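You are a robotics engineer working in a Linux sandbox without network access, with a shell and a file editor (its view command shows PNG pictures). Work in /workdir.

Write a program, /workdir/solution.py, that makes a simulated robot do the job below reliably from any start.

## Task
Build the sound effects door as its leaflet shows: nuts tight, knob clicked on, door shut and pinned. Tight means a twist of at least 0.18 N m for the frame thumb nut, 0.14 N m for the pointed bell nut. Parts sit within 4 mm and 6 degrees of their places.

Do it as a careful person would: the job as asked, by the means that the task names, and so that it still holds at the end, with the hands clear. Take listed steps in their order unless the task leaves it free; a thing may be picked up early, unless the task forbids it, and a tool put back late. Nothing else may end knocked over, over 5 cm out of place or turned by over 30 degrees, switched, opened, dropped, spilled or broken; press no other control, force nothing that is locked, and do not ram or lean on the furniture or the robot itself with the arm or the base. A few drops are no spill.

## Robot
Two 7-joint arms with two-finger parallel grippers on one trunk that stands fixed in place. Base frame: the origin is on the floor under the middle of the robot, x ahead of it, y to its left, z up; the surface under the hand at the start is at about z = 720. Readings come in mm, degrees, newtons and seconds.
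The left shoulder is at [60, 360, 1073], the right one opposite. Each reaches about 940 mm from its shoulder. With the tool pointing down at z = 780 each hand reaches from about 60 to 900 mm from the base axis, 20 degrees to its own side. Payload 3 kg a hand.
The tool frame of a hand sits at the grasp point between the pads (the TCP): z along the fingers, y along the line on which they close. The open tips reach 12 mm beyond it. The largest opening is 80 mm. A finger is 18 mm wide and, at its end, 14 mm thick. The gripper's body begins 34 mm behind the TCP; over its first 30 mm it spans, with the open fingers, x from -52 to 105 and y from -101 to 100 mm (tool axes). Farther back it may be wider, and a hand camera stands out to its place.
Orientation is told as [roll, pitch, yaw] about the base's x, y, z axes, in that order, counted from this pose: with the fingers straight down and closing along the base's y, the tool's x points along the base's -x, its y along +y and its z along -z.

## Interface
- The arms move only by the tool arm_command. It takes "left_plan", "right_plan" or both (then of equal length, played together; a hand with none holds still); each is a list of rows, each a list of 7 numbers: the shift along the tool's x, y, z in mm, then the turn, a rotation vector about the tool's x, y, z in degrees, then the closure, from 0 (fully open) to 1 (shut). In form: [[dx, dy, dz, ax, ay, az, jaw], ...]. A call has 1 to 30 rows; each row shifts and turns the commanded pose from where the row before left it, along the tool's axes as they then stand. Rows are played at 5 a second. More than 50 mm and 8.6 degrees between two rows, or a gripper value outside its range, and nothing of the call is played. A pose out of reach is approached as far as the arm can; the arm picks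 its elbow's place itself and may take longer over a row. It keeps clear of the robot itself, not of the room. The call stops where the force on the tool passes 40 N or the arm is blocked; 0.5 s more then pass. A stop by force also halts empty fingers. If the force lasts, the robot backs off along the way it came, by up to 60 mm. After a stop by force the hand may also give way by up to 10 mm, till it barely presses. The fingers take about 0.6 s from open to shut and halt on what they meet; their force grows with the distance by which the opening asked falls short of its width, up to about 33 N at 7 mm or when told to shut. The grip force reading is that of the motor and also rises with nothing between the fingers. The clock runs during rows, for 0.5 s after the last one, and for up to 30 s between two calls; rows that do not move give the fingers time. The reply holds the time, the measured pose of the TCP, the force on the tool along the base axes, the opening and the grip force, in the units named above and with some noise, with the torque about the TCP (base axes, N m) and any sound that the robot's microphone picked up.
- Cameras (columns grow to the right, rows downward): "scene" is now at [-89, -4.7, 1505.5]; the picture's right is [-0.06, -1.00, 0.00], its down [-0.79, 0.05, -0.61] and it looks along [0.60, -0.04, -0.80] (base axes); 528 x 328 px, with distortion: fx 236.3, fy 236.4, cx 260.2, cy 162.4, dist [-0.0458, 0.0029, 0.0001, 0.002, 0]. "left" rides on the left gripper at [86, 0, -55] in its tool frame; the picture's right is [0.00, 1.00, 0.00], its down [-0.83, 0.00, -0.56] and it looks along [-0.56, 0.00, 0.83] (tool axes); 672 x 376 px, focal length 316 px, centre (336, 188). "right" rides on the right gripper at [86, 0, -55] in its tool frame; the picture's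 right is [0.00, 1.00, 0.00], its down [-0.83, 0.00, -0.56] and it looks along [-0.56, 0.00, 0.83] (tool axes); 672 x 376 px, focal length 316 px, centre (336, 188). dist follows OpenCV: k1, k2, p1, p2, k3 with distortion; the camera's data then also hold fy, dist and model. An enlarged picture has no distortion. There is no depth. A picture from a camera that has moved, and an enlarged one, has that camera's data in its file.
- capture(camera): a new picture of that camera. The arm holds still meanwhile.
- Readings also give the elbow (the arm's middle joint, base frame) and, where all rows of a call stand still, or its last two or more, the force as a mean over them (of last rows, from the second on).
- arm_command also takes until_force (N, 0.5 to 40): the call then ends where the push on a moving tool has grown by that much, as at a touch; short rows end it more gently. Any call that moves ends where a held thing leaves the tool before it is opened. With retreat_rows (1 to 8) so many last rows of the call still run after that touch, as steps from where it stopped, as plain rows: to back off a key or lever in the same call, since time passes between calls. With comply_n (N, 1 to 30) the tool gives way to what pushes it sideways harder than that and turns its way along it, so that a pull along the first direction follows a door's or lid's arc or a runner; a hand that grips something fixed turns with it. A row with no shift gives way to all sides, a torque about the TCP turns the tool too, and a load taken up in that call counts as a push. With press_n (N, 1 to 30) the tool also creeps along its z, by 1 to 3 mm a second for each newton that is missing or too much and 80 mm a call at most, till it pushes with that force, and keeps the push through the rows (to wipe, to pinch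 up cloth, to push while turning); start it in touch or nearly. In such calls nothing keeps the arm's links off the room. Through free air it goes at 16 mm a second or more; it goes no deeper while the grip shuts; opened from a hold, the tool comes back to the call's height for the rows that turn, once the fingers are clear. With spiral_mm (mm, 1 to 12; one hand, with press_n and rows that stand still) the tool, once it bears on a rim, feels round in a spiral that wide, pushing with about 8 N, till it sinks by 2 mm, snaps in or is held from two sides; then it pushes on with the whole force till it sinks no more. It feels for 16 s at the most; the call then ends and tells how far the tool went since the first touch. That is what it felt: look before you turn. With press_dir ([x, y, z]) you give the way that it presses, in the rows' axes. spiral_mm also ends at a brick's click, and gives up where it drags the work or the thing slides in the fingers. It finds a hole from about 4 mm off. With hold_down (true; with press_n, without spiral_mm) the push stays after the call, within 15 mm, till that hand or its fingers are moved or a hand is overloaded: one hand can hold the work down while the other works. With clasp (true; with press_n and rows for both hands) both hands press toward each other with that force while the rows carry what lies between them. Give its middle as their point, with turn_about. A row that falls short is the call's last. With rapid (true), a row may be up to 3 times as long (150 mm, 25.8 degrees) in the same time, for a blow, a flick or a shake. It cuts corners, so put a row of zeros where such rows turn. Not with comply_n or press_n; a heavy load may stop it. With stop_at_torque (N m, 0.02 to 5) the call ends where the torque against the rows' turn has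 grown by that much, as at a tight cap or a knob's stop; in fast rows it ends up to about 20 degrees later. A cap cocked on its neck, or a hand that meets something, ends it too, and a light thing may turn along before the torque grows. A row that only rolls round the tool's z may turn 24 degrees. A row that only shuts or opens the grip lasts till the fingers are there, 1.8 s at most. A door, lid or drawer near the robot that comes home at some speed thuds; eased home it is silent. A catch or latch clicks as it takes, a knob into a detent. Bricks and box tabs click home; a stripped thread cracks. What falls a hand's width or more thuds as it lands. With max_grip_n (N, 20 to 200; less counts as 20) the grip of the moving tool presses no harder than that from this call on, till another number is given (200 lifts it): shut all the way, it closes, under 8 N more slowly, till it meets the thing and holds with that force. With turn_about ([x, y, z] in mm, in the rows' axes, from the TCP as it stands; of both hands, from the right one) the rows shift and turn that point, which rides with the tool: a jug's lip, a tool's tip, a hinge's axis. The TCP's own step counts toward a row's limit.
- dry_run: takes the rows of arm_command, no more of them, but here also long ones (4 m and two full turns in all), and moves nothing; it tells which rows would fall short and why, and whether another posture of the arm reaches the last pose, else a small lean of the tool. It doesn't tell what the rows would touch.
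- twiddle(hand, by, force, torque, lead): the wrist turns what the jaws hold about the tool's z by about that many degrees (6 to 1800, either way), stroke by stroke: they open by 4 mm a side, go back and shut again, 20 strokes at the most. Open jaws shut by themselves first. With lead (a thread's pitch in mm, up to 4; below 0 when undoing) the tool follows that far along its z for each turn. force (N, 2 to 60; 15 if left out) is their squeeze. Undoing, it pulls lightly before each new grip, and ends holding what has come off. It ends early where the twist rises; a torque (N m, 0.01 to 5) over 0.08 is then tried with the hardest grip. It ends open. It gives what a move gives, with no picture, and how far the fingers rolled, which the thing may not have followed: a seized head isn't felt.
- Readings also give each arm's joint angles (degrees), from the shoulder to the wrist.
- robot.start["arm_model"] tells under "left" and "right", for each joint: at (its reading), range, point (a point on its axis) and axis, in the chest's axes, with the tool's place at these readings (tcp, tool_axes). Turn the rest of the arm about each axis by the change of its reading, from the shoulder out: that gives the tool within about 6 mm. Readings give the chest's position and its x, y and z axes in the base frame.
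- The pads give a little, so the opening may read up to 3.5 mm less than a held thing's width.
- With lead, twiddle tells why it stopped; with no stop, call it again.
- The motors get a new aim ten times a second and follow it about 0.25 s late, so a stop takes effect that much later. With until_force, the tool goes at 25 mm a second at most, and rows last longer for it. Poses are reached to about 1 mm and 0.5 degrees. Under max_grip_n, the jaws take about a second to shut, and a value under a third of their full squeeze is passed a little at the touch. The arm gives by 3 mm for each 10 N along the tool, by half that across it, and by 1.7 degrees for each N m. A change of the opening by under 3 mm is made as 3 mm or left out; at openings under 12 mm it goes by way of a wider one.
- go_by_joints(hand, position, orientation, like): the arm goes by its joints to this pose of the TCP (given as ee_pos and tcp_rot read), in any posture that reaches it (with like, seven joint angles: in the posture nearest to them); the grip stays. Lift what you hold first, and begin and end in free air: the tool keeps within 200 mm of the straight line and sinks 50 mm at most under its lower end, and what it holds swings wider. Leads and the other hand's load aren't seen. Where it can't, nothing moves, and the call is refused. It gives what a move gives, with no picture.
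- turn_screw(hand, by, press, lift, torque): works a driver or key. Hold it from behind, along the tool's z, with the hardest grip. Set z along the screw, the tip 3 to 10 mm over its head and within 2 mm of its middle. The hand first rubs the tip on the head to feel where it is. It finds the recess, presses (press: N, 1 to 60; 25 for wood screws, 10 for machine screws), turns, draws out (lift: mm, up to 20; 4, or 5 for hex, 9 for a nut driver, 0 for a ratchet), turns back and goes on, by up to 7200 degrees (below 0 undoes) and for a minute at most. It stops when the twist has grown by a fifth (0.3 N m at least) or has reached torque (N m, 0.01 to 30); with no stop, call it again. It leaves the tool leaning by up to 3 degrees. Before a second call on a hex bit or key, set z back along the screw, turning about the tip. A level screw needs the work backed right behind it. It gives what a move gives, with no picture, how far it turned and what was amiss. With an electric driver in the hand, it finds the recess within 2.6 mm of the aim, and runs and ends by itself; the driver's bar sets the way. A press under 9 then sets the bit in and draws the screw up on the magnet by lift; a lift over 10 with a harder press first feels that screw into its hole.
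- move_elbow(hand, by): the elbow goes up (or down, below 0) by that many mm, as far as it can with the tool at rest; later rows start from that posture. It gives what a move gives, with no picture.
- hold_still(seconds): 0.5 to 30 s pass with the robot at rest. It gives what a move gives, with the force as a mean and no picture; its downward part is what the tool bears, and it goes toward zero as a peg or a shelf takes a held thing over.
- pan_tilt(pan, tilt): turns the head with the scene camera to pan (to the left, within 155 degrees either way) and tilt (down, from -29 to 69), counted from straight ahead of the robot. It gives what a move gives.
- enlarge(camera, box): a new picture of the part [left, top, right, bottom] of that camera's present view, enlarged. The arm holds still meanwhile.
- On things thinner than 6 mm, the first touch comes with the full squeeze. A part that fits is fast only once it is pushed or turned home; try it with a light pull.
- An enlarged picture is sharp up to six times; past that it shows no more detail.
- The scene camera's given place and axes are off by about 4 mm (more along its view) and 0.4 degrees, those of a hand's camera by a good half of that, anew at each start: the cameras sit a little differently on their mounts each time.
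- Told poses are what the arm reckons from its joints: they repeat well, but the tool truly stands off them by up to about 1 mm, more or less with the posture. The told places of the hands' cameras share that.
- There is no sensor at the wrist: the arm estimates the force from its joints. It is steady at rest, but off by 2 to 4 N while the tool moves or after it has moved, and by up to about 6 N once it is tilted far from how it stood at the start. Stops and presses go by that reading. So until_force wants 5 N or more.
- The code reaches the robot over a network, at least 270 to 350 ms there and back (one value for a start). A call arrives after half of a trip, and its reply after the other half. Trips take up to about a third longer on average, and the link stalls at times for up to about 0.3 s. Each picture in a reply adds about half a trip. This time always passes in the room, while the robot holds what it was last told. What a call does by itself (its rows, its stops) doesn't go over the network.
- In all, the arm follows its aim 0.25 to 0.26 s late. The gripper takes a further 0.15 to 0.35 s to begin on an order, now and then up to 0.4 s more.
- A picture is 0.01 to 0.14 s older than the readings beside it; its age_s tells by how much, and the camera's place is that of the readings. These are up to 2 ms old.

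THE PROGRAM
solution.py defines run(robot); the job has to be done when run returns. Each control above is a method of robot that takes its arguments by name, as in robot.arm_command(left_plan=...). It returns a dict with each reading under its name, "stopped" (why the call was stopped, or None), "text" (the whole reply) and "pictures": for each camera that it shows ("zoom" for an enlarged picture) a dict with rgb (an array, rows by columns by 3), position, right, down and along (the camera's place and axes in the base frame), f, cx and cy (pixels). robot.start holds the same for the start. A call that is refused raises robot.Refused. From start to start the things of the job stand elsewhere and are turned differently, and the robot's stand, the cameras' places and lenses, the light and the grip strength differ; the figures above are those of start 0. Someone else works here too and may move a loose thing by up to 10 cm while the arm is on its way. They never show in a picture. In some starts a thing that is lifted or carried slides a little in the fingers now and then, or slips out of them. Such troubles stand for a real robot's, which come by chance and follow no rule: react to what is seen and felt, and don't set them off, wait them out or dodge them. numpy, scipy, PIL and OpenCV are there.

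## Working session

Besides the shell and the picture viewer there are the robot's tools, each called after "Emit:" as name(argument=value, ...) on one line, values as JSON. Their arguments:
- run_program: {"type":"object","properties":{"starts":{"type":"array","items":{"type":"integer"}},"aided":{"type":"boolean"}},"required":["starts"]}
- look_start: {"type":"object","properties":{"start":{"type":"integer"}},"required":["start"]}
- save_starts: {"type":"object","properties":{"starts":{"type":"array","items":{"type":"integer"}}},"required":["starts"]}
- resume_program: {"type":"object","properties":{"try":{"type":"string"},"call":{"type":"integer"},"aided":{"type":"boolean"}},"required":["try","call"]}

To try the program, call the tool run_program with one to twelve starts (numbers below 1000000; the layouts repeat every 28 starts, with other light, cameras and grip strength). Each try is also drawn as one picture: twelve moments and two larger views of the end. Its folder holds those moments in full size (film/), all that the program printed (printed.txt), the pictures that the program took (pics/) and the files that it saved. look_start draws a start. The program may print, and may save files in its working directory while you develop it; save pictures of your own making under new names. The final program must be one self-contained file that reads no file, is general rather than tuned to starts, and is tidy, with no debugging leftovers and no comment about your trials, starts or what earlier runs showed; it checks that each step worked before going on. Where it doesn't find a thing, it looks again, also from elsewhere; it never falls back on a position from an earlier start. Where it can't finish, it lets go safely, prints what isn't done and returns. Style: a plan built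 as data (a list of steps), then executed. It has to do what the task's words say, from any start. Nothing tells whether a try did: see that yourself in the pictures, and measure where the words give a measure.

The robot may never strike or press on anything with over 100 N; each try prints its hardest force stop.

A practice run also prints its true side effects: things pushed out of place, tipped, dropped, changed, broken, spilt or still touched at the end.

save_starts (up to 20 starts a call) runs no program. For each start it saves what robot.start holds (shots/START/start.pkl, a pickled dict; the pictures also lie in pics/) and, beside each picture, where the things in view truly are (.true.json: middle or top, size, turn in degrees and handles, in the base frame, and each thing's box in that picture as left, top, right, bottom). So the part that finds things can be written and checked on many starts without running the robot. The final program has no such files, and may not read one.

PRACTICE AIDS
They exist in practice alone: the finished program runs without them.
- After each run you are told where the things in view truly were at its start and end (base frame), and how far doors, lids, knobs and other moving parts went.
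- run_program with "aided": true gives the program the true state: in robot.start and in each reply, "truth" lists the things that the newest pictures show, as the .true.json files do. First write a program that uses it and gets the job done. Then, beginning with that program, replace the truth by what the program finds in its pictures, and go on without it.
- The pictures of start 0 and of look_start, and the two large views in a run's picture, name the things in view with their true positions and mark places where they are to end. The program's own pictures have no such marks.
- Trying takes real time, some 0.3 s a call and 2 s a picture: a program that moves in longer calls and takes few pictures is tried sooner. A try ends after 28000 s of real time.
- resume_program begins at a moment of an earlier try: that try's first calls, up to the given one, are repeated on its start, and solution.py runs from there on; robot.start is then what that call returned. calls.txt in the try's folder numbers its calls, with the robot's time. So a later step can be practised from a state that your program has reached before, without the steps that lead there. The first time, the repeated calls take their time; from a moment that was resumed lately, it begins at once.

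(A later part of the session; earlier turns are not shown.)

```bash
cd /workdir && cat src/50_* src/55_*
```

```text
# ---------------------------------------------------------------- the arms' build

LINKS = [turn(X, tilt) @ shift(out, 0, up) for out, up, tilt in (
    (0, 0, 0), (0, 0, -90), (0, 316, 90), (82.5, 0, 90), (-82.5, 384, -90), (0, 0, 90), (88, 0, 90))]
FLANGE_TO_TOOL = shift(0, 0, 207) @ turn(Z, 180)
EASY_POSTURE = np.array([0.0, 0, 0, -110, 0, 130, 0])
LENS = shift(85.63, 0, -54.55) @ turn(Y, -34.1) @ turn(Z, 90)
HAND_VIEW = np.array([1.0, 0.56])
PAD_MIDDLE = 3.5
MOST_STRAIN = 4.0
BERTH = 15.0


def slab(low, high, at=np.eye(4)):
    return Shape().box(low, high, at=at, edges=False).solids[0]


def rod(a, b, radius):
    a, b = np.array(a, float), np.array(b, float)
    return shift((a + b) / 2) @ align(Z, b - a), np.array([radius, radius, np.linalg.norm(b - a) / 2]), True


def arm_solids(mirror):
    """The solids of the right arm, or of its mirror image, each with the link that carries it."""
    return [
        (2, rod((0, 0, -316), (0, 0, 0), 65)),
        (3, rod((0, 0, -80), (0, 0, 80), 70)),
        (4, rod((0, 0, -384), (0, 0, -200), 60)),
        (4, slab((-52, -69, -230), (52, 69, 0), shift(0, 59 * mirror, 0))),
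        (4, rod((0, -10 * mirror, 0), (0, 128 * mirror, 0), 53)),
        (5, rod((0, 0, -48 * mirror), (0, 0, 20 * mirror), 50)),
        (5, slab((0, -48, -42), (88, 50, 42))),
        (6, rod((0, 0, -85), (0, 0, 30), 46)),
    ]


PALM_SOLIDS = [
    slab((-21, -103, -100), (21, 103, -34)),
    slab((-32, -32, -102), (32, 32, -85)),
    slab((-53, -18, -82), (-28, 18, -44)),
    slab((-14, -16, -15), (14, 16, 15), shift(94, 0, -66) @ turn(Y, -34)),
    rod((30, 0, -92), (90, 0, -66), 8),
    slab((-32, -92, -152), (32, 92, -100)),
    rod((0, 0, -200), (0, 0, -108), 46),
]
FINGER_SOLIDS = [
    slab((-8.8, 0, -5.5), (8.8, 14.5, 12)),
    slab((-9.6, 8, -16), (9.6, 21, -5.5)),
    slab((-10.5, 13, -34), (10.5, 26, -16)),
]
FINGER_EDGES = [
    ((-8.75, 1.5, -5.65), (-8.75, 7, -5.65)), ((8.75, 1.5, -5.55), (8.75, 8, -5.55)),
    ((8.75, 9.8, -5), (8.75, 9.8, 9)), ((8.75, 14.7, -5), (8.75, 14.6, 9)), ((6.5, 2, 11.6), (6.5, 13, 11.6)),
    ((8.75, 16.05, -6), (10.5, 24.35, -21)), ((-8.75, 7.95, -6), (-10.5, 17.1, -21)),
]


def open_fingers():
    """The edges of the wide open fingers that the hand's own camera sees."""
    shape, facing = Shape(), unit(X - Z)
    for ends, side in itertools.product(FINGER_EDGES, (1, -1)):
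        shape.line(*(np.add(ends, 40 * Y) * (1, side, 1)), facing, facing)
    return shape


def hand_solids(tools, openings):
    """The solids of a hand, each with its poses for many tool poses."""
    spread = np.tile(np.eye(4), (len(tools), 1, 1))
    spread[:, 1, 3] = np.divide(openings, 2)
    fingers = [tools @ side @ spread for side in (np.eye(4), turn(Z, 180))]
    return carry(tools, PALM_SOLIDS) + [solid for finger in fingers for solid in carry(finger, FINGER_SOLIDS)]


@functools.cache
def shut_fingers():
    """Points on the shut fingers, in the tool's frame."""
    return skin(single(hand_solids(np.eye(4)[None], 0))[len(PALM_SOLIDS):], 3.0)


def carry(poses, solids):
    return [(poses @ at, half, is_round) for at, half, is_round in solids]


def single(solids):
    """Solids that were given with many poses, in the first of these."""
    return [(poses[0], half, is_round) for poses, half, is_round in solids]


def every(solids):
    return [(pose, half, is_round) for poses, half, is_round in solids for pose in poses]


class Kinematics:
    """One arm's joints. Angles are counted alike for both arms, whose readings mirror each other."""

    def __init__(self, side, start):
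        model = start["arm_model"][side]
        mirror = 1 if side == "right" else -1
        self.signs, self.zeros = np.array([mirror, 1, mirror, -1, mirror, -1, mirror]), 180.0 * np.eye(7)[5]
        self.links = arm_solids(mirror)
        self.shoulder = np.add(start["chest position"], model["point"][0])
        self.low, self.high = np.sort(self.from_reading(np.array(model["range"]).T), axis=0)

    def from_reading(self, angles):
        return self.signs * np.asarray(angles) + self.zeros

    def to_reading(self, joints):
        return (joints - self.zeros) * self.signs

    def frames(self, joints):
        """The poses of the seven links and of the tool, for many postures at once."""
        angles = np.radians(joints)
        spins = np.zeros(angles.shape + (4, 4)) + np.eye(4)
        spins[..., 0, 0] = spins[..., 1, 1] = np.cos(angles)
        spins[..., 1, 0], spins[..., 0, 1] = np.sin(angles), -np.sin(angles)
        poses = [shift(self.shoulder)]
        for i, link in enumerate(LINKS):
            poses.append(poses[-1] @ link @ spins[..., i, :, :])
        return np.stack(poses[1:] + [poses[-1] @ FLANGE_TO_TOOL], axis=-3)

    def tool(self, joints):
        return self.frames(joints)[..., 7, :, :]

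    def link_solids(self, joints):
        frames = self.frames(np.atleast_2d(joints))
        return [(frames[:, link] @ at, half, is_round) for link, (at, half, is_round) in self.links]

    def solve(self, goals, joints, rounds=12, ease=0.0):
        """Postures near the given ones that reach the goals, and which of them do."""
        joints = np.array(joints, float)
        for done in range(rounds + 1):
            frames = self.frames(joints)
            tool, axes = frames[:, 7], frames[:, :7, :3, 2]
            spin = Rotation.from_matrix(goals[:, :3, :3] @ tool[:, :3, :3].transpose(0, 2, 1))
            miss = np.c_[(goals[:, :3, 3] - tool[:, :3, 3]) / 300, spin.as_rotvec()]
            if done == rounds:
                return joints, np.linalg.norm(miss, axis=1) < 0.003
            slopes = np.concatenate([np.cross(axes, tool[:, None, :3, 3] - frames[:, :7, :3, 3]) / 300, axes], axis=2)
            inverse = slopes @ np.linalg.inv(slopes.transpose(0, 2, 1) @ slopes + 5e-4 * np.eye(6))
            wish = np.radians(self.relief(joints)) * ease * (done < rounds - 6)
            step = wish + (inverse @ (miss - dot(slopes.transpose(0, 2, 1), wish[:, None]))[..., None])[..., 0]
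            step *= np.minimum(1, 0.4 / np.maximum(np.abs(step).max(axis=1, keepdims=True), 1e-9))
            joints = np.clip(joints + np.degrees(step), self.low + 2, self.high - 2)

    def relief(self, joints):
        """The change of each joint that would ease the posture."""
        pushed = np.maximum(self.low + 30 - joints, 0) - np.maximum(joints - self.high + 30, 0)
        return (EASY_POSTURE - joints) * np.array([0.2, 0.1, 0.6, 0, 0.25, 0, 0]) + pushed

    def strain(self, joints):
        """Near 0 for an easy posture; above 1 close to a joint's end or to full stretch."""
        room = np.minimum(joints - self.low, self.high - joints)
        room[..., 3] = np.minimum(room[..., 3], -joints[..., 3] - 27)
        cramped = (np.maximum(30 - room, 0) / 20) ** 3
        twisted = (joints - EASY_POSTURE) / np.array([200, 200, 100, 1e4, 220, 300, 500])
        return cramped.sum(axis=-1) + (twisted ** 2).sum(axis=-1)

    def postures(self, goals):
        """For each goal a few postures that reach it, with their strains (infinite for a miss)."""
        spins = (-150, -50, 50, 150)
        seeds = np.tile(EASY_POSTURE, (len(goals), len(spins), 1))
        seeds[..., 0] = azimuth((goals[:, :3, 3] - 200 * goals[:, :3, 2] - self.shoulder).T)[:, None]
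        seeds[..., 6] = np.clip(spins, self.low[6] + 10, self.high[6] - 10)
        joints, reached = self.solve(np.repeat(goals, len(spins), axis=0), seeds.reshape(-1, 7), 36, 0.5)
        strain = np.where(reached, self.strain(joints), np.inf)
        return joints.reshape(seeds.shape), strain.reshape(seeds.shape[:2])


def height_over_table(solids):
    """The height of the lowest point of solids, each given with many poses, for each of these poses."""
    heights = []
    for poses, half, is_round in solids:
        up = np.abs(poses[:, 2, :3])
        below = np.hypot(up[:, 0], up[:, 1]) * half[0] + up[:, 2] * half[2] if is_round else up @ half
        heights.append(poses[:, 2, 3] - below - TABLE_Z)
    return np.min(heights, axis=0)


class Room:
    """What an arm must keep clear of: the table and points on all things."""

    def __init__(self, points):
        self.points, self.tree = points, cKDTree(points)

    def clearance(self, solids, enough=30.0, table=True):
        """The least distance from solids, each given with many poses, for each of these poses."""
        least = np.minimum(height_over_table(solids) if table else np.inf, np.full(len(solids[0][0]), float(enough)))
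        for poses, half, is_round in solids:
            span = np.linalg.norm(half[1:] if is_round else half)
            nearest = self.tree.query(poses[:, :3, 3], distance_upper_bound=span + enough)[0]
            for i in np.flatnonzero((nearest - span < least) & (least > -5)):
                near = self.points[self.tree.query_ball_point(poses[i, :3, 3], span + max(least[i], 0) + 1e-3)]
                local = (near - poses[i, :3, 3]) @ poses[i, :3, :3]
                least[i] = distance_to(local, half, is_round).min(initial=least[i])
        return least



# ---------------------------------------------------------------- ways to hold a part

NUT_LEAN = 6


class Grip:
    """A pose of the tool in a part's frame, with the openings on the part and clear of it."""

    def __init__(self, tool, width, cost):
        self.tool, self.width, self.opening, self.cost = tool, width, width + 9, cost
        self.tilt = angle_between(tool[:3, 2], -Z)
        self.fits = True    # whether the part may be fitted in this grip


def holds(point, closing, width, tilts, cost=0.0, untilted=-Z):
    """Pads round a point and closing along a line, with the tool tilted about that line (0 is from the top)."""
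    found = []
    for tilt, side in itertools.product(tilts, (1, -1)):
        along, across = apply(turn(closing, tilt), untilted), side * closing
        pads = frame(np.array([np.cross(across, along), across, along]).T, point)
        found.append(Grip(pads @ shift(0, 0, -PAD_MIDDLE), width, cost))
    return found


def tip_drop(tilt):
    """How far the fingertips' lowest corner lies under the middle of the pads."""
    return 8.5 * abs(np.cos(np.radians(tilt))) + 8.75 * abs(np.sin(np.radians(tilt)))


def upright_holds(width, tips, tilts=(0, 14, 25, 35, 45, 53)):
    """Holds on a round part that keep the fingertips so high over its foot; the last ones reach a little farther."""
    cases = [(0, tilt, tilt / 200) for tilt in tilts] + [(6.5, 45, 1.2)]
    return [grip for back, tilt, cost in cases for grip in holds((back, 0, tips + tip_drop(tilt)), Y, width, [tilt], cost)]


def nut_holds(width, tips):
    """A nut can still be turned by a tool that leans a little, if no upright one reaches it."""
    return upright_holds(width, tips) + holds((0, 0, tips + tip_drop(NUT_LEAN)), Y, width, [NUT_LEAN], 2.5)


def post_holds(x, y, width, middle):
    return (holds((x, y, 151), X, width, range(-120, 121, 15))
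            + holds((x, y, middle), X, width, (70, 90, 110), 0.1)
            + holds((0, -1, -17), X, 20, (90, 105, 120, 135), 0.4))


def pin_holds():
    found = holds((0, 0, 42), Y, 13.5, (0, 10, 20), 0.1)
    for tilt in (40, 50, 65, 90, 115, 130):
        found += holds((tip_drop(90 - tilt) - 4.8, 0, 35), Y, 13.5, [tilt])
    for tilt in (65, 90, 115):
        found += holds((tip_drop(90 - tilt) - 4.8, 0, 14), Y, 5.6, [tilt], 0.3)
    for tilt in (0, 20, -20, 40, -40):
        found += holds((tip_drop(tilt) - 4.8, 0, PIN_LENGTH / 2), Z, PIN_LENGTH, [tilt], 0.8, -X)
    return found


HOLDS = {
    "hinge post": post_holds(0, -1, 28, 75),
    "latch post": post_holds(-4.55, 1, 37, 45),
    "door": holds((0, 0, 146), Y, 12, (0, 15, 30, -15, -30)),
    "lintel": [grip for x in (36, -36, 52, -52, 87, -87) for tilt in (0, 20, -20)
               for grip in holds((x, 0, 3 + tip_drop(tilt)), Y, 28, [tilt], abs(x) / 300 + abs(tilt) / 200)],
    "thumb nut": nut_holds(25.5, 3.5),
    "bell nut": nut_holds(21.5, 3.0),
    "dome": upright_holds(50, 2.0),
    "knob": upright_holds(27, 9.0),
    "pin": pin_holds(),
}


PINCHES = {  # where else a part can be pinched: the point, the line of closing and the width
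    "hinge post": [((0, 0, z), line, width) for z in (151, 75) for line, width in ((Y, 28), (unit(X - Y), 38.6))],
    "latch post": [(point, line, width) for z in (151, 45)
                   for point, line, width in (((-4.55, 1, z), X, 37), ((0, 0, z), Y, 28))],
    "door": [(KNUCKLE + (-1.5, 0, 5.5 + low), Z, 11) for low in (0, HINGE_SPACING)] + [(HASP_EYE - 3.5 * Z, Z, 7)],
    "lintel": [((x, 0, 9), line, width) for x in (36, -36, 87, -87) for line, width in ((Y, 28), (Z, LINTEL_HEIGHT))],
    "thumb nut": [((0, 0, 9.6), Y, 25.5), ((0, 0, 7.5), Z, 15)],
    "bell nut": [((0, 0, 8), Y, 21.5), ((0, 0, 11.75), Z, 23.5)],
    "dome": [((0, 0, 4), Y, 50)],
    "knob": [((0, 0, 18), Y, 27), ((0, 0, 13.25), Z, 26.5)],
    "pin": [((0, 0, 33), Y, 13.5)],
}


def fallen_holds(kind):
    """Holds from above for each way in which a part can come to lie, with the fingertips clear of the table."""
    found = []
    for rest, (point, line, width) in itertools.product(RESTS[kind], PINCHES[kind]):
        slope = abs(rest[2, :3] @ line)
        if slope < 0.4 and rest is not LAID_OUT[kind]:
            up = unit(np.cross(np.cross(line, rest[2, :3]), line))
            depth = apply(rest, point)[2] - 2.5 - slope * (width / 2 + 19)
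            for tilt in (0, 22, -22, 45, -45):
                found += holds(point + max(tip_drop(tilt) - depth, -2) * up, line, width, [tilt], 1 + abs(tilt) / 200, -up)
    if kind == "door":
        found += holds((0, 0, 11), Y, 12, (180, 150, 210), 1) + holds((-42, 0, 70), Y, 12, (-90, -120, -60), 1)
    for grip in found:
        grip.fits = False
    return found


def hands_of(grips, spin=np.eye(4), back=0.0):
    tools = spin @ np.array([grip.tool for grip in grips]) @ shift(0, 0, -back)
    return hand_solids(tools, [grip.opening for grip in grips])


@functools.cache
def grips_for(kind):
    """All grips on a kind of part in which only the pads touch it."""
    grips = HOLDS[kind] + fallen_holds(kind)
    clear = Room(skin(SHAPES[kind].solids, 2.5)).clearance(hands_of(grips), table=False)
    return [grip for grip, room in zip(grips, clear) if room > 2.5]


@functools.cache
def partners(kind, first):
    """The grips in which a second hand can take a part from the first, with the part's spin between them."""
    room = Room(skin([solid for back in (0, 40) for solid in single(hands_of([first], back=back))], 6.0))
    found = {}
    for spin in [turn(Z, angle) for angle in ((180, 90, 0) if kind in ROUND else (0,))]:
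        clear = np.min([room.clearance(hands_of(grips_for(kind), spin, back), 8, False) for back in (0, 40)], axis=0)
        found |= {grip: spin for grip, free in zip(grips_for(kind), clear) if free > 4}
    return found
```

```bash
cd /workdir && cat src/60_*
```

```text
# ---------------------------------------------------------------- moving an arm


class Trouble(Exception):
    """A step did not go as it should."""


def told_angles(tool):
    """A tool's roll, pitch and yaw as the robot counts them."""
    yaw = azimuth(-tool[:, 0])
    rest = turn(Z, -yaw) @ tool @ TOOL_DOWN
    return [float(angle) for angle in (azimuth((rest[1, 1], -rest[1, 2])), azimuth((rest[0, 0], -rest[2, 0])), yaw)]


class Arm(Kinematics):
    """One arm with its gripper and its camera."""

    def __init__(self, cell, side):
        super().__init__(side, cell.robot.start)
        self.cell, self.side = cell, side
        self.jaw, self.lens, self.vias = 0.0, LENS, []
        self.load, self.grip, self.in_hand = None, None, None
        parking = shift(330, 520 if side == "left" else -520, 1100) @ TOOL_DOWN
        postures, strains = self.postures(parking[None])
        self.parked = postures[0, np.argmin(strains[0])]

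    def reading(self, name):
        return np.array(self.cell.readings[f"{self.side}_{name}"], float)

    @property
    def pose(self):
        angles = Rotation.from_euler("xyz", self.reading("tcp_rot"), degrees=True)
        return frame(angles.as_matrix(), self.reading("ee_pos")) @ TOOL_DOWN

    @property
    def joints(self):
        return self.from_reading(self.reading("joint angles"))

    @property
    def opening(self):
        return float(self.reading("grip_width"))

    @property
    def other(self):
        return next(arm for arm in self.cell.arms if arm is not self)

    def solids(self, joints, loaded=True):
        """The solids of the arm, its hand and its load, each with its poses for many postures."""
        tools = self.tool(np.atleast_2d(joints))
        load = carry(tools @ self.in_hand, self.load.shape.solids) if self.load and loaded else []
        return hand_solids(tools, self.opening) + load + self.link_solids(joints)

    def berth(self, joints=None):
        """The arm's solids as the other arm must reckon with them: the robot keeps its links well apart."""
        joints = self.joints if joints is None else joints
        links = [(poses, half + BERTH, is_round) for poses, half, is_round in self.link_solids(joints)]
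        return self.solids(joints) + links

    def play(self, poses, **options):
        """Leads the tool through the poses, one a row, and returns the last reply."""
        steps = [twist(inv(a) @ b) for a, b in zip([self.pose] + list(poses), poses)]
        rows = [[*map(float, step), self.jaw] for step in steps]
        for first in range(0, len(rows), 30):
            reply = self.cell.call("arm_command", **{f"{self.side}_plan": rows[first:first + 30]}, **options)
            if reply["stopped"]:
                break
        return reply

    def line(self, goal, stride=20.0, rest=0, **options):
        """Moves the tool straight to the goal, by about stride mm a row."""
        start = self.pose
        step = twist(inv(start) @ goal)
        rows = int(np.ceil(max(np.linalg.norm(step[:3]) / stride, np.linalg.norm(step[3:]) / 5, 1)))
        poses = [start @ from_twist(step * (i + 1) / rows) for i in range(rows)]
        return self.play(poses + [goal] * rest, **options)

    def expect_free(self, reply):
        if reply["stopped"]:
            raise Trouble(f"the {self.side} arm was stopped: {reply['stopped']}")

    def glide(self, goal, stride=15.0, **options):
        """Moves straight through free air."""
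        self.expect_free(self.line(goal, stride, **options))

    def set_opening(self, opening, **options):
        jaw = float(np.clip(1 - opening / 80, 0, 1))
        if jaw != self.jaw or abs(opening - self.opening) > 3:
            self.jaw = jaw
            self.play([self.pose] * 2, **options)

    def way_out(self, joints, room, margin):
        """The nearest posture with enough room that a straight move reaches without coming closer to anything."""
        tool, here = self.tool(joints), room.clearance(self.solids(joints), margin)[0]
        directions = [Z, -tool[:3, 2], *(unit(heading(side) + rise * Z) for rise in (2, 0.5) for side in range(0, 360, 45))]
        directions, postures = np.array(directions), np.tile(joints, (len(directions), 1))
        best, most = joints, here
        for length in range(12, 260, 12):
            if most >= margin or not len(directions):
                break
            goals = np.array([shift(length * direction) @ tool for direction in directions])
            postures, reached = self.solve(goals, postures, 6)
            clear = np.where(reached, room.clearance(self.solids(postures), margin), -np.inf)
            if clear.max() > most:
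                best, most = postures[clear.argmax()], clear.max()
            directions, postures = directions[clear > here - 1.5], postures[clear > here - 1.5]
        return best, most

    def passes(self, a, b, room, margin):
        way = np.linspace(a, b, int(np.abs(b - a).max() / 2) + 2)
        return all(room.clearance(self.solids(way[part]), margin).min() >= margin
                   for part in (slice(len(way) // 10, None, 5), slice(None)))

    def detour(self, start, end, room, margin):
        """The shortest clear chain of postures from start to end; a load should stay over the table."""
        between = start + np.clip(CHANCE.uniform(-0.6, 1.6, (90, 1)), 0, 1) * (end - start)
        tools = self.tool(between)
        tools[:, :3, 3] += CHANCE.uniform((-260, -140, -60), (40, 140, 280), (90, 3))
        vias, reached = self.solve(tools, between, 20, 0.2)
        vias = np.vstack([vias[reached & (self.strain(vias) < MOST_STRAIN)], self.parked, *self.vias[-12:]])
        nodes = np.vstack([start, end, vias[room.clearance(self.solids(vias), 50) >= margin + 3]])
        points, clear = self.tool(nodes)[:, :3, 3], set()
        places, tolls = np.c_[nodes, points / 4], 8 + 50 * (bool(self.load) and self.cell.table.margin(points) < 50)
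        lengths = np.linalg.norm(places[:, None] - places, axis=2) + np.reshape(tolls, (-1, 1)) + tolls
        for _ in range(250):
            nexts = dijkstra(lengths, indices=1, return_predecessors=True)[1]
            path = [0]
            while path[-1] not in (1, -9999):
                path.append(nexts[path[-1]])
            if path[-1] != 1:
                break
            for leg in sorted(set(zip(path, path[1:])) - clear):
                if not self.passes(*nodes[list(leg)], room, margin):
                    lengths[leg] = lengths[leg[::-1]] = np.inf
                    break
                clear.add(leg)
            else:
                self.vias += list(nodes[path[1:-1]])
                return list(nodes[path])
        return None

    def route(self, source, goal, room, tightness=(0.85, 0.7, 0.55, 0.45)):
        """Postures that lead from one to another without touching anything, or None."""
        (start, first), (end, last) = (self.way_out(joints, room, 36) for joints in (source, goal))
        for margin in np.multiply(tightness, min(first, last)):
            way = [start, end] if self.passes(start, end, room, margin) else self.detour(start, end, room, margin)
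            if way:
                return np.array([source, *way, goal])
        return None

    def travel(self, goal):
        """Takes the arm to a posture through free air, easing in and out."""
        if max(gap(self.pose, self.tool(goal))) < 2 and np.abs(goal - self.joints).max() < 25:
            return
        room = self.cell.room(self.other.berth())
        way = self.route(self.joints, goal, room)
        if way is None:
            legs = [self.route(self.joints, self.parked, room), self.route(self.parked, goal, room)]
            if any(leg is None for leg in legs):
                raise Trouble(f"the {self.side} arm finds no clear way")
            way = np.vstack(legs)
        fine = np.vstack([np.linspace(a, b, 60) for a, b in zip(way, way[1:])])
        tools = self.tool(fine)
        steps = np.array([gap(a, b) for a, b in zip(tools, tools[1:])])
        cost = np.max([steps[:, 0] / 28, steps[:, 1] / 5.5, np.abs(np.diff(fine, axis=0)).max(axis=1) / 7], axis=0)
        along = np.r_[0, np.cumsum(cost)]
        share = np.linspace(0, 1, int(along[-1] * 1.05) + 3)[1:]
        marks = along[-1] * (share - 0.4 * np.sin(2 * np.pi * share) / (2 * np.pi))
        postures = np.array([np.interp(marks, along, joint) for joint in fine.T]).T
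        self.expect_free(self.play(list(self.tool(postures))))
        if np.abs(goal - self.joints).max() > 25:
            self.take_posture(goal)

    def take_posture(self, goal):
        pose = self.tool(goal)
        self.expect_free(self.cell.call("go_by_joints", hand=self.side, position=pose[:3, 3].tolist(),
                                        orientation=told_angles(pose), like=self.to_reading(goal).tolist()))

    def waiting(self):
        """The posture in which the arm keeps out of the way; a load stays over the table."""
        if not self.load:
            return self.parked
        tools = np.array([shift(x, np.sign(self.shoulder[1]) * y, 1120) @ TOOL_DOWN
                          for y in (480, 380, 280) for x in (400, 500, 600)])
        postures, strains = self.postures(tools[[np.argmax(self.cell.table.margin(tools[:, :3, 3]) > 70)]])
        return postures[0, np.argmin(strains[0])]

    def park(self):
        posture = self.waiting()
        if gap(self.pose, self.tool(posture))[0] > 20:
            self.travel(posture)

    def capture(self):
        data = self.cell.call("capture", camera=self.side)["pictures"][self.side]
        self.cell.readings[f"{self.side}_tcp_rot"] = told_angles(told_pose(data) @ inv(LENS))
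        eye = (self.pose @ self.lens)[:3, 3]
        blockers = [solid for solid in self.cell.robot_solids() if distance_to(apply(inv(solid[0]), eye), *solid[1:]) > 20]
        return Picture(data, self.side, self.pose, self.lens, blockers)

    def rate(self, room, paths, openings):
        """Postures for short straight paths of tool poses, and their costs (infinite if one won't do)."""
        count, length = paths.shape[:2]
        postures, costs = np.zeros((count, length, 7)), np.full(count, np.inf)
        hands = hand_solids(paths.reshape(-1, 4, 4), np.repeat(np.broadcast_to(openings, count), length))
        left = np.flatnonzero(height_over_table(hands).reshape(count, length).min(axis=1) > 1.2)
        if len(left):
            joints, strains = self.postures(paths[left, 0])
            postures[left, 0], costs[left] = joints[range(len(left)), strains.argmin(axis=1)], strains.min(axis=1)
        for k in range(1, length):
            left = np.flatnonzero(costs < MOST_STRAIN)
            if len(left):
                postures[left, k], reached = self.solve(paths[left, k], postures[left, k - 1], 18, 0.2)
                costs[left] = np.where(reached, np.maximum(costs[left], self.strain(postures[left, k])), np.inf)
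        costs[costs >= MOST_STRAIN] = np.inf
        for k in range(length):
            left = np.flatnonzero(np.isfinite(costs))
            if len(left):
                hand = room.clearance([(poses[left * length + k], *rest) for poses, *rest in hands], 25, False)
                links = room.clearance(self.link_solids(postures[left, k]), 60)
                costs[left] += np.where(hand > 1.5, (np.maximum(12 - hand, 0) / 12) ** 3 + (25 - hand) / 200, np.inf)
                costs[left] += np.where(links > 20, ((60 - links) / 40) ** 2 / 2, np.inf)
        return postures, costs
```

```bash
cd /workdir && cat src/75_*
```

```text
# ---------------------------------------------------------------- choosing hands, grips and viewpoints

STAND_OFF, LIFT, HOVER, SWEEP = 75.0, 55.0, 9.0, 80.0
HAND_OVER_COST, FAIR_VIEW, GOOD_ENOUGH = 1.0, 2.4, 3.0


@dataclass(eq=False)
class Stand:
    """An arm with a grip at a part, whose axes are counted anew by a symmetry."""
    arm: Arm
    grip: Grip
    symmetry: np.ndarray = None
    postures: np.ndarray = None
    cost: float = 0.0
    backing: np.ndarray = None      # the other arm's postures if it has to take the push


@dataclass
class Way:
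    """The stands in which a part is held in turn, and the meetings at which it changes hands."""
    stands: list
    meetings: list
    cost: float


def stands(cell, part, grips, path, backings=None):
    """For each arm and grip the best stand on a path of tool poses, a function of the tool's pose in the part."""
    helpers = {arm: backings(arm.other) if backings else [(None, 0)] for arm in cell.arms}
    found = []
    for offset in (0, 10, 20) if part.kind in ROUND else (0,):
        cases = list(itertools.product(grips, part.symmetries @ turn(Z, offset)))
        paths = np.array([path(symmetry @ grip.tool) for grip, symmetry in cases])
        for arm, backing, extra in [(arm, *helper) for arm in cell.arms for helper in helpers[arm]]:
            helper = arm.other.berth(backing) if backings else arm.other.solids(arm.other.parked, loaded=False)
            postures, costs = arm.rate(cell.room(helper, without=[part]), paths, [grip.opening for grip, _ in cases])
            found += [Stand(arm, *cases[i], postures[i], costs[i] + cases[i][0].cost / 2 + extra, backing)
                      for i in np.flatnonzero(np.isfinite(costs))]
        if cheapest(found) < 1:
            break
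    return list({(stand.arm, stand.grip): stand for stand in sorted(found, key=lambda stand: -stand.cost)}.values())


def cheapest(found):
    return min((stand.cost for stand in found), default=np.inf)


def picks(cell, part, pose, grips=None):
    return stands(cell, part, grips or grips_for(part.kind),
                  lambda tool: [pose @ tool @ shift(0, 0, -STAND_OFF), pose @ tool, shift(0, 0, LIFT) @ pose @ tool])


def placings(cell, step):
    part, seat = cell[step.part], step.seat(cell)
    lead_in, home = seat @ shift(0, 0, step.depth + HOVER) @ shift(step.lead_in), seat @ shift(0, 0, step.drop)
    grips = [grip for grip in grips_for(part.kind) if grip.fits and grip.tilt < step.tilt + 1 and abs(grip.tool[2, 1]) < 0.5]
    backings = functools.partial(fingertip_backings, cell, seat @ shift(0, 0, -step.backed)) if step.backed else None
    return stands(cell, part, grips, lambda tool: [lead_in @ tool, home @ tool, home @ tool @ shift(0, 0, -STAND_OFF)],
                  backings)


def fingertip_backings(cell, point, arm):
    """A few pairs of postures, standing off and close, in which shut fingertips take a push along a pose's -z."""
    tips, push = shut_fingers(), -point[:3, 2]
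    paths, costs = [], []
    for aside, down, roll in itertools.product(range(-60, 61, 12), range(0, 61, 12), range(0, 360, 20)):
        along = -apply(turn(Z, aside), push) * np.cos(np.radians(down)) - Z * np.sin(np.radians(down))
        turned = align(Z, along) @ turn(Z, roll)
        depths = apply(turned, tips) @ push
        nearest = apply(turned, tips[depths < depths.min() + 0.5].mean(axis=0))
        if angle_between(along, -push) < 62 and abs(turned[2, 1]) < 0.6:
            paths.append([shift(point[:3, 3] + away * push - nearest) @ turned for away in (40, 10)])
            costs.append(angle_between(along, -push) / 150)
    postures, rated = arm.rate(cell.room(), np.array(paths), 0)
    return [(postures[i], rated[i] + costs[i]) for i in np.argsort(rated + costs)[:7:3] if np.isfinite(rated[i])]


def swings(cell, ajar):
    """The stands in which a hand can take the door by its top and swing it shut from this angle."""
    door, arc = cell["door"], [door_seat(cell, angle) for angle in np.linspace(ajar, NEARLY_SHUT, 4)]
    if cell.room(without=cell.built()).clearance(carry(np.array(arc), door.shape.solids), 5).min() < 5:
        return []
    with supposing(cell):
        cell["knob"].pose = None
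        return stands(cell, door, HOLDS["door"], lambda tool: [arc[0] @ tool @ shift(0, 0, -STAND_OFF)]
                      + [pose @ tool for pose in arc] + [arc[-1] @ tool @ shift(0, 0, -STAND_OFF)])


def meeting(cell, part, giver, taker):
    """Postures in which one stand can hand a part to another, or None."""
    spin = partners(part.kind, giver.grip)[taker.grip]
    tools = {giver.arm: giver.grip.tool, taker.arm: spin @ taker.grip.tool}
    middle = np.mean([tool[:3, 3] for tool in tools.values()], axis=0)
    turns = Rotation.random(1500, random_state=0).as_matrix()
    inward = {arm: unit([0.4, -np.sign(arm.shoulder[1]), -0.8]) for arm in tools}
    awkward = sum(angle_between(turns @ tool[:3, 2], inward[arm]) ** 2 for arm, tool in tools.items())
    turned = np.array([frame(rotation) @ shift(-middle) for rotation in turns[np.argsort(awkward)[:40]]])
    room = cell.room(without=[part])
    places = np.array([(x, y, z) for z in (890, 970, 1070) for x in (430, 520) for y in (0, 130, -130)])
    for place in places[np.argsort(cell.table.margin(places) < 70, kind="stable")]:
        poses = shift(place) @ turned
        poses = poses[room.clearance(carry(poses, part.shape.solids), 40) >= 40]
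        if not len(poses):
            continue
        rated = [arm.rate(room, np.stack([poses @ tool @ shift(0, 0, -STAND_OFF), poses @ tool], axis=1), 60)
                 for arm, tool in tools.items()]
        costs = rated[0][1] + rated[1][1]
        for i in np.argsort(costs)[:4]:
            if costs[i] < 1.5 and arms_apart(giver.arm, rated[0][0][i], rated[1][0][i]):
                return rated[0][0][i], rated[1][0][i], spin
    return None


def arms_apart(arm, postures, others):
    """Whether each arm's links keep well clear of the whole other arm."""
    return all(Room(skin(every(a.solids(own, loaded=False)), 25.0)).clearance(a.other.link_solids(theirs), 40).min() >= 40
               for a, own, theirs in ((arm, postures, others), (arm.other, others, postures)))


def best_way(cell, part, starts, ends):
    """The cheapest way from one of the starts to one of the ends, with up to two changes of hands."""
    ways = [Way([start, end], [], start.cost + end.cost) for start in starts for end in ends
            if start.arm is end.arm and start.grip is end.grip]
    best = min(ways, key=lambda way: way.cost, default=Way([], [], np.inf))
    chains = []
    for start, end in itertools.product(starts, ends):
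        cost = start.cost + end.cost + HAND_OVER_COST
        if cost < best.cost and start.arm is not end.arm and end.grip in partners(part.kind, start.grip):
            chains.append(Way([start, end], [], cost))
        if cost + HAND_OVER_COST < best.cost and start.arm is end.arm:
            between = [grip for grip in partners(part.kind, start.grip) if grip in partners(part.kind, end.grip)]
            chains += [Way([start, Stand(start.arm.other, grip), end], [], cost + HAND_OVER_COST + grip.cost)
                       for grip in between if end.grip in partners(part.kind, grip)]
    for way in sorted(chains, key=lambda way: way.cost)[:5]:
        way.meetings = [meeting(cell, part, *pair) for pair in zip(way.stands, way.stands[1:])]
        if all(way.meetings):
            return way
    return best


def first_stands(cell, part):
    arm = cell.holder(part)
    return [Stand(arm, arm.grip)] if arm else picks(cell, part, part.pose)


def way_to_fit(cell, step):
    part = cell[step.part]
    return best_way(cell, part, first_stands(cell, part), placings(cell, step))


@contextlib.contextmanager
def supposing(cell):
    """Whatever is supposed of the things meanwhile is forgotten afterwards."""
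    kept = [(thing, thing.pose, thing.rest, thing.fitted_by) for thing in cell.things.values()]
    try:
        yield
    finally:
        for thing, *state in kept:
            thing.pose, thing.rest, thing.fitted_by = state


@contextlib.contextmanager
def foreseeing(cell, step):
    """The table as it will be when this step's turn has come."""
    with supposing(cell):
        for earlier in PLAN[len(cell.done):PLAN.index(step)]:
            cell.move(cell[earlier.part], earlier.seat(cell))
            cell[earlier.part].fitted_by = earlier
        yield


def choose_ajar(cell):
    """Sets how far the door is to stand open while two hands squeeze the knob on."""
    costs = {}
    for cell.ajar in (NEARLY_SHUT, 30, 55, 80, 105):
        costs[cell.ajar] = 0
        for step in [step for step in PLAN if step.part in ("door", "knob")][:2 if cell.ajar == NEARLY_SHUT else 3]:
            with foreseeing(cell, step):
                found = placings(cell, step) if step.drive else swings(cell, cell.ajar)
            costs[cell.ajar] += cheapest(found)
        if costs[cell.ajar] < GOOD_ENOUGH:
            break
    cell.ajar = min(costs, key=costs.get)


def free_spots(cell, part, rest):
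    """Spots of the bare table on which a part could rest so, the roomiest and handiest first."""
    yaws = [0] if part.kind in ROUND and abs(rest[2, 2]) > 0.9 else range(0, 360, 30)
    spots = np.array([on_table(x, y, yaw) for x in range(340, 760, 25) for y in range(-500, 501, 25) for yaw in yaws])
    points = apply_each(spots @ rest, part.skin[::max(1, len(part.skin) // 40)])
    others = np.vstack([thing.points()[::3] for thing in cell.known() if thing is not part] + [cell.table.clutter])
    room = cKDTree(others[:, :2]).query(points[..., :2], distance_upper_bound=70)[0].min(axis=1)
    to_plinth = np.linalg.norm(spots[:, :2, 3] - cell["plinth"].pose[:2, 3], axis=1)
    costs = (np.maximum(70 - room, 0) / 30 + np.maximum(230 - to_plinth, 0) / 60
             + np.hypot(spots[:, 0, 3] - 480, spots[:, 1, 3] / 2) / 150)
    costs += np.random.default_rng(0).uniform(0, 0.6, len(costs))
    usable = np.flatnonzero((room > 22) & (cell.table.margin(points).min(axis=1) > 40))
    return spots[usable[np.argsort(costs[usable])]]


def better_spots(cell, part):
    """Spots and rests for a part: lying as usual, or else as it has fallen."""
    usual = RESTS[part.kind][0]
    yield from ((spot, usual) for spot in free_spots(cell, part, usual)[:24])
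    for rest in RESTS[part.kind][1:]:
        if abs(rest[2, 2] - part.rest[2, 2]) < 0.2:
            yield from ((spot, rest) for spot in free_spots(cell, part, rest)[:8])


def way_to_better_spot(cell, step, cost_as_it_lies=np.inf):
    """A way to a spot from which the part can be fitted better when its turn has come, that spot and the rest on it."""
    part = cell[step.part]
    starts = first_stands(cell, part)
    with foreseeing(cell, step):
        ends = placings(cell, step)
    best, least = None, 2 * cost_as_it_lies
    for spot, rest in better_spots(cell, part):
        if least <= cheapest(starts) + 2 * cheapest(ends) + 1.5:
            break
        with foreseeing(cell, step):
            later = best_way(cell, part, picks(cell, part, spot @ rest), ends).cost
        if 2 * later < least:
            way = best_way(cell, part, starts, picks(cell, part, spot @ rest))
            if way.cost + 2 * later < least:
                best, least = (way, spot, rest), way.cost + 2 * later
    return best


def sweep_paths(cell, part, room, outward):
    """Paths of shut fingertips that come down behind a part and push it over free ground, with their costs."""
    points, middle = part.points(), part.middle()
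    low, high = points[:, 2].min(), points[:, 2].max() + 4
    leans = itertools.product((5, 25, 40, 55), (0, 25, -25, 50, -50), (0, 90, 180, 270))
    turns = [turn(Z, outward + aside) @ turn(Y, -tilt) @ TOOL_DOWN @ turn(Z, roll) for tilt, aside, roll in leans]
    tools = np.array([shift(*middle[:2], low + 4 - apply(turned, shut_fingers())[:, 2].min()) @ turned for turned in turns])
    tools = tools[TABLE_Z + height_over_table(carry(tools, PALM_SOLIDS)) > min(high, low + 12)]
    hand = skin(single(hand_solids(np.eye(4)[None], 0)), 4.0)
    for push in (heading(side) for side in CHANCE.uniform(0, 30) + np.arange(0, 360, 30)):
        slides = np.array([shift(length * push + 3 * Z) @ part.pose for length in np.linspace(0, SWEEP, 8)[1:]])
        goal, moves = middle + SWEEP * push, (LIFT * Z, 0 * Z, SWEEP * push, (SWEEP - 8) * push + LIFT * Z)
        if room.clearance(carry(slides, part.shape.solids), 3, False).min() < 2 or cell.table.margin(goal) < 60:
            continue
        cost = np.hypot(goal[0] - 480, goal[1] / 2) / 40 - min(room.tree.query(goal)[0], 120) / 30
        for tool, touching in zip(tools, apply_each(tools, hand)):
            touching, across = touching[touching[:, 2] < high], np.cross(Z, push)
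            ahead = points[np.abs((points - middle) @ across) < np.abs((touching - middle) @ across).max() + 5]
            behind = shift(((ahead @ push).min() - (touching @ push).max() - 6) * push) @ tool
            yield [shift(move) @ behind for move in moves], cost + np.linalg.norm(behind[:2, 3] - middle[:2]) / 50


def best_sweep(cell, part):
    """The arm that can best push a part to where it may be gripped, and its postures; or None."""
    cases = []
    for arm in cell.arms:
        room = cell.room(arm.other.berth(arm.other.parked), without=[part])
        found = list(sweep_paths(cell, part, room, azimuth(part.middle() - arm.shoulder)))
        if found:
            postures, rated = arm.rate(room, np.array([path for path, _ in found]), 0)
            rated += [cost for _, cost in found]
            cases += [(-rated[i], arm, postures[i]) for i in np.flatnonzero(np.isfinite(rated))]
    return best_first(cases)[0][1:] if cases else None


def aim(target, side, elevation, distance):
    """The pose of a camera that looks at a target from a side."""
    along = -heading(side) * np.cos(np.radians(elevation)) - Z * np.sin(np.radians(elevation))
    right = heading(side + 90)
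    return frame(np.array([right, np.cross(along, right), along]).T, target - distance * along)


def viewpoint(cell, arm, eyes, costs, keep_off):
    """The best posture that the arm can get to for one of the camera poses, turned any way about its view; its cost."""
    order = np.argsort(costs)
    order = order[np.isfinite(np.take(costs, order))]
    room, rolls = cell.room(keep_off), [turn(Z, roll) @ inv(LENS) for roll in range(0, 360, 45)]
    best, least, blocked = None, np.inf, 0
    for first in range(0, len(order), 12):
        if costs[order[first]] + 0.4 > least or blocked > 6:
            break
        batch = np.repeat(order[first:first + 12], len(rolls))
        tools = np.array([eyes[i] @ rolls[k % len(rolls)] for k, i in enumerate(batch)])
        roomy = np.flatnonzero(room.clearance(hand_solids(tools, 80), 35) >= 35)
        if len(roomy):
            postures, rated = arm.rate(room, tools[roomy, None], 80)
            rated += np.take(costs, batch[roomy]) + np.abs(postures[:, 0] - arm.joints).max(axis=1) / 400
            for i in np.argsort(rated)[:3]:
                if rated[i] < least:
                    if arm.route(arm.parked, postures[i, 0], room, [0.8]) is None:
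                        blocked += 1
                    else:
                        best, least = postures[i, 0], rated[i]
    return best, least


def watch_posts(cell, step, stand):
    """Postures in which the other hand sees a hovering part meet its place, so that two sides are seen in all; their cost."""
    worker, part, groups = stand.arm, cell[step.part], []
    with supposing(cell):
        hovering = part.pose = step.seat(cell) @ shift(0, 0, step.depth + HOVER) @ stand.symmetry
        for mark in apply(hovering, step.marks):
            for points in (part.points(), np.vstack([thing.points() for thing in cell.built()])):
                distances = np.linalg.norm(points - mark, axis=1)
                groups.append(CHANCE.choice(points[distances < distances.min() + 25], 80))
        solids = [solid for thing in cell.known() for solid in thing.solids()]
    tool, points = hovering @ stand.grip.tool, np.vstack(groups)
    solids += single(hand_solids(tool[None], stand.grip.width) + worker.link_solids(stand.postures[1]))
    keep_off = worker.berth(stand.postures) + carry(worker.tool(stand.postures[:2]) @ inv(stand.grip.tool), part.shape.solids)
    middle = points.mean(axis=0)

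    def shown(eye):
        local = apply(inv(eye), points)
        seen = np.all(np.abs(local[:, :2]) < HAND_VIEW * local[:, 2:], axis=1) & ~hidden(points, eye[:3, 3], solids, -0.8)
        return seen.reshape(len(groups), -1).mean(axis=1).min()

    eyes = [aim(middle, side, elevation, distance) for side in CHANCE.uniform(0, 20) + np.arange(0, 360, 20)
            for elevation in (12, 25, 40, 55) for distance in (230, 320)]
    costs = np.array([4 * max(0.45 - share, 0) if share > 0.08 else np.inf for share in map(shown, eyes)])
    costs += [np.linalg.norm(eye[:3, 3] - middle) / 300 for eye in eyes]
    sights, postures, total = [tool @ LENS] if shown(tool @ LENS) > 0.15 else [], [], []
    while len(sights) < 2:
        alike = [sum(2 * (unit(middle - sight[:3, 3]) @ eye[:3, 2]) ** 4 for sight in sights) for eye in eyes]
        posture, cost = viewpoint(cell, worker.other, eyes, costs + alike, keep_off)
        if posture is None:
            return [], np.inf
        postures.append(posture)
        total.append(cost)
        sights.append(worker.other.tool(posture) @ LENS)
    return postures, max(total)


def watched_way(cell, step):
    """The best way to fit a part for which the other hand can watch, and that hand's postures."""
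    part = cell[step.part]
    starts, ends, best, least = first_stands(cell, part), placings(cell, step), (None, None), np.inf
    for _ in range(5):
        way = best_way(cell, part, starts, ends)
        if way.cost + FAIR_VIEW >= least:
            break
        end = way.stands[-1]
        posts, cost = watch_posts(cell, step, end)
        if way.cost + cost < least:
            best, least = (way, posts), way.cost + cost
        ends.remove(end)
        for other in ends:
            other.cost += np.clip(cost - FAIR_VIEW, 0, 2) / 2 * (other.arm is end.arm)
    return best
```

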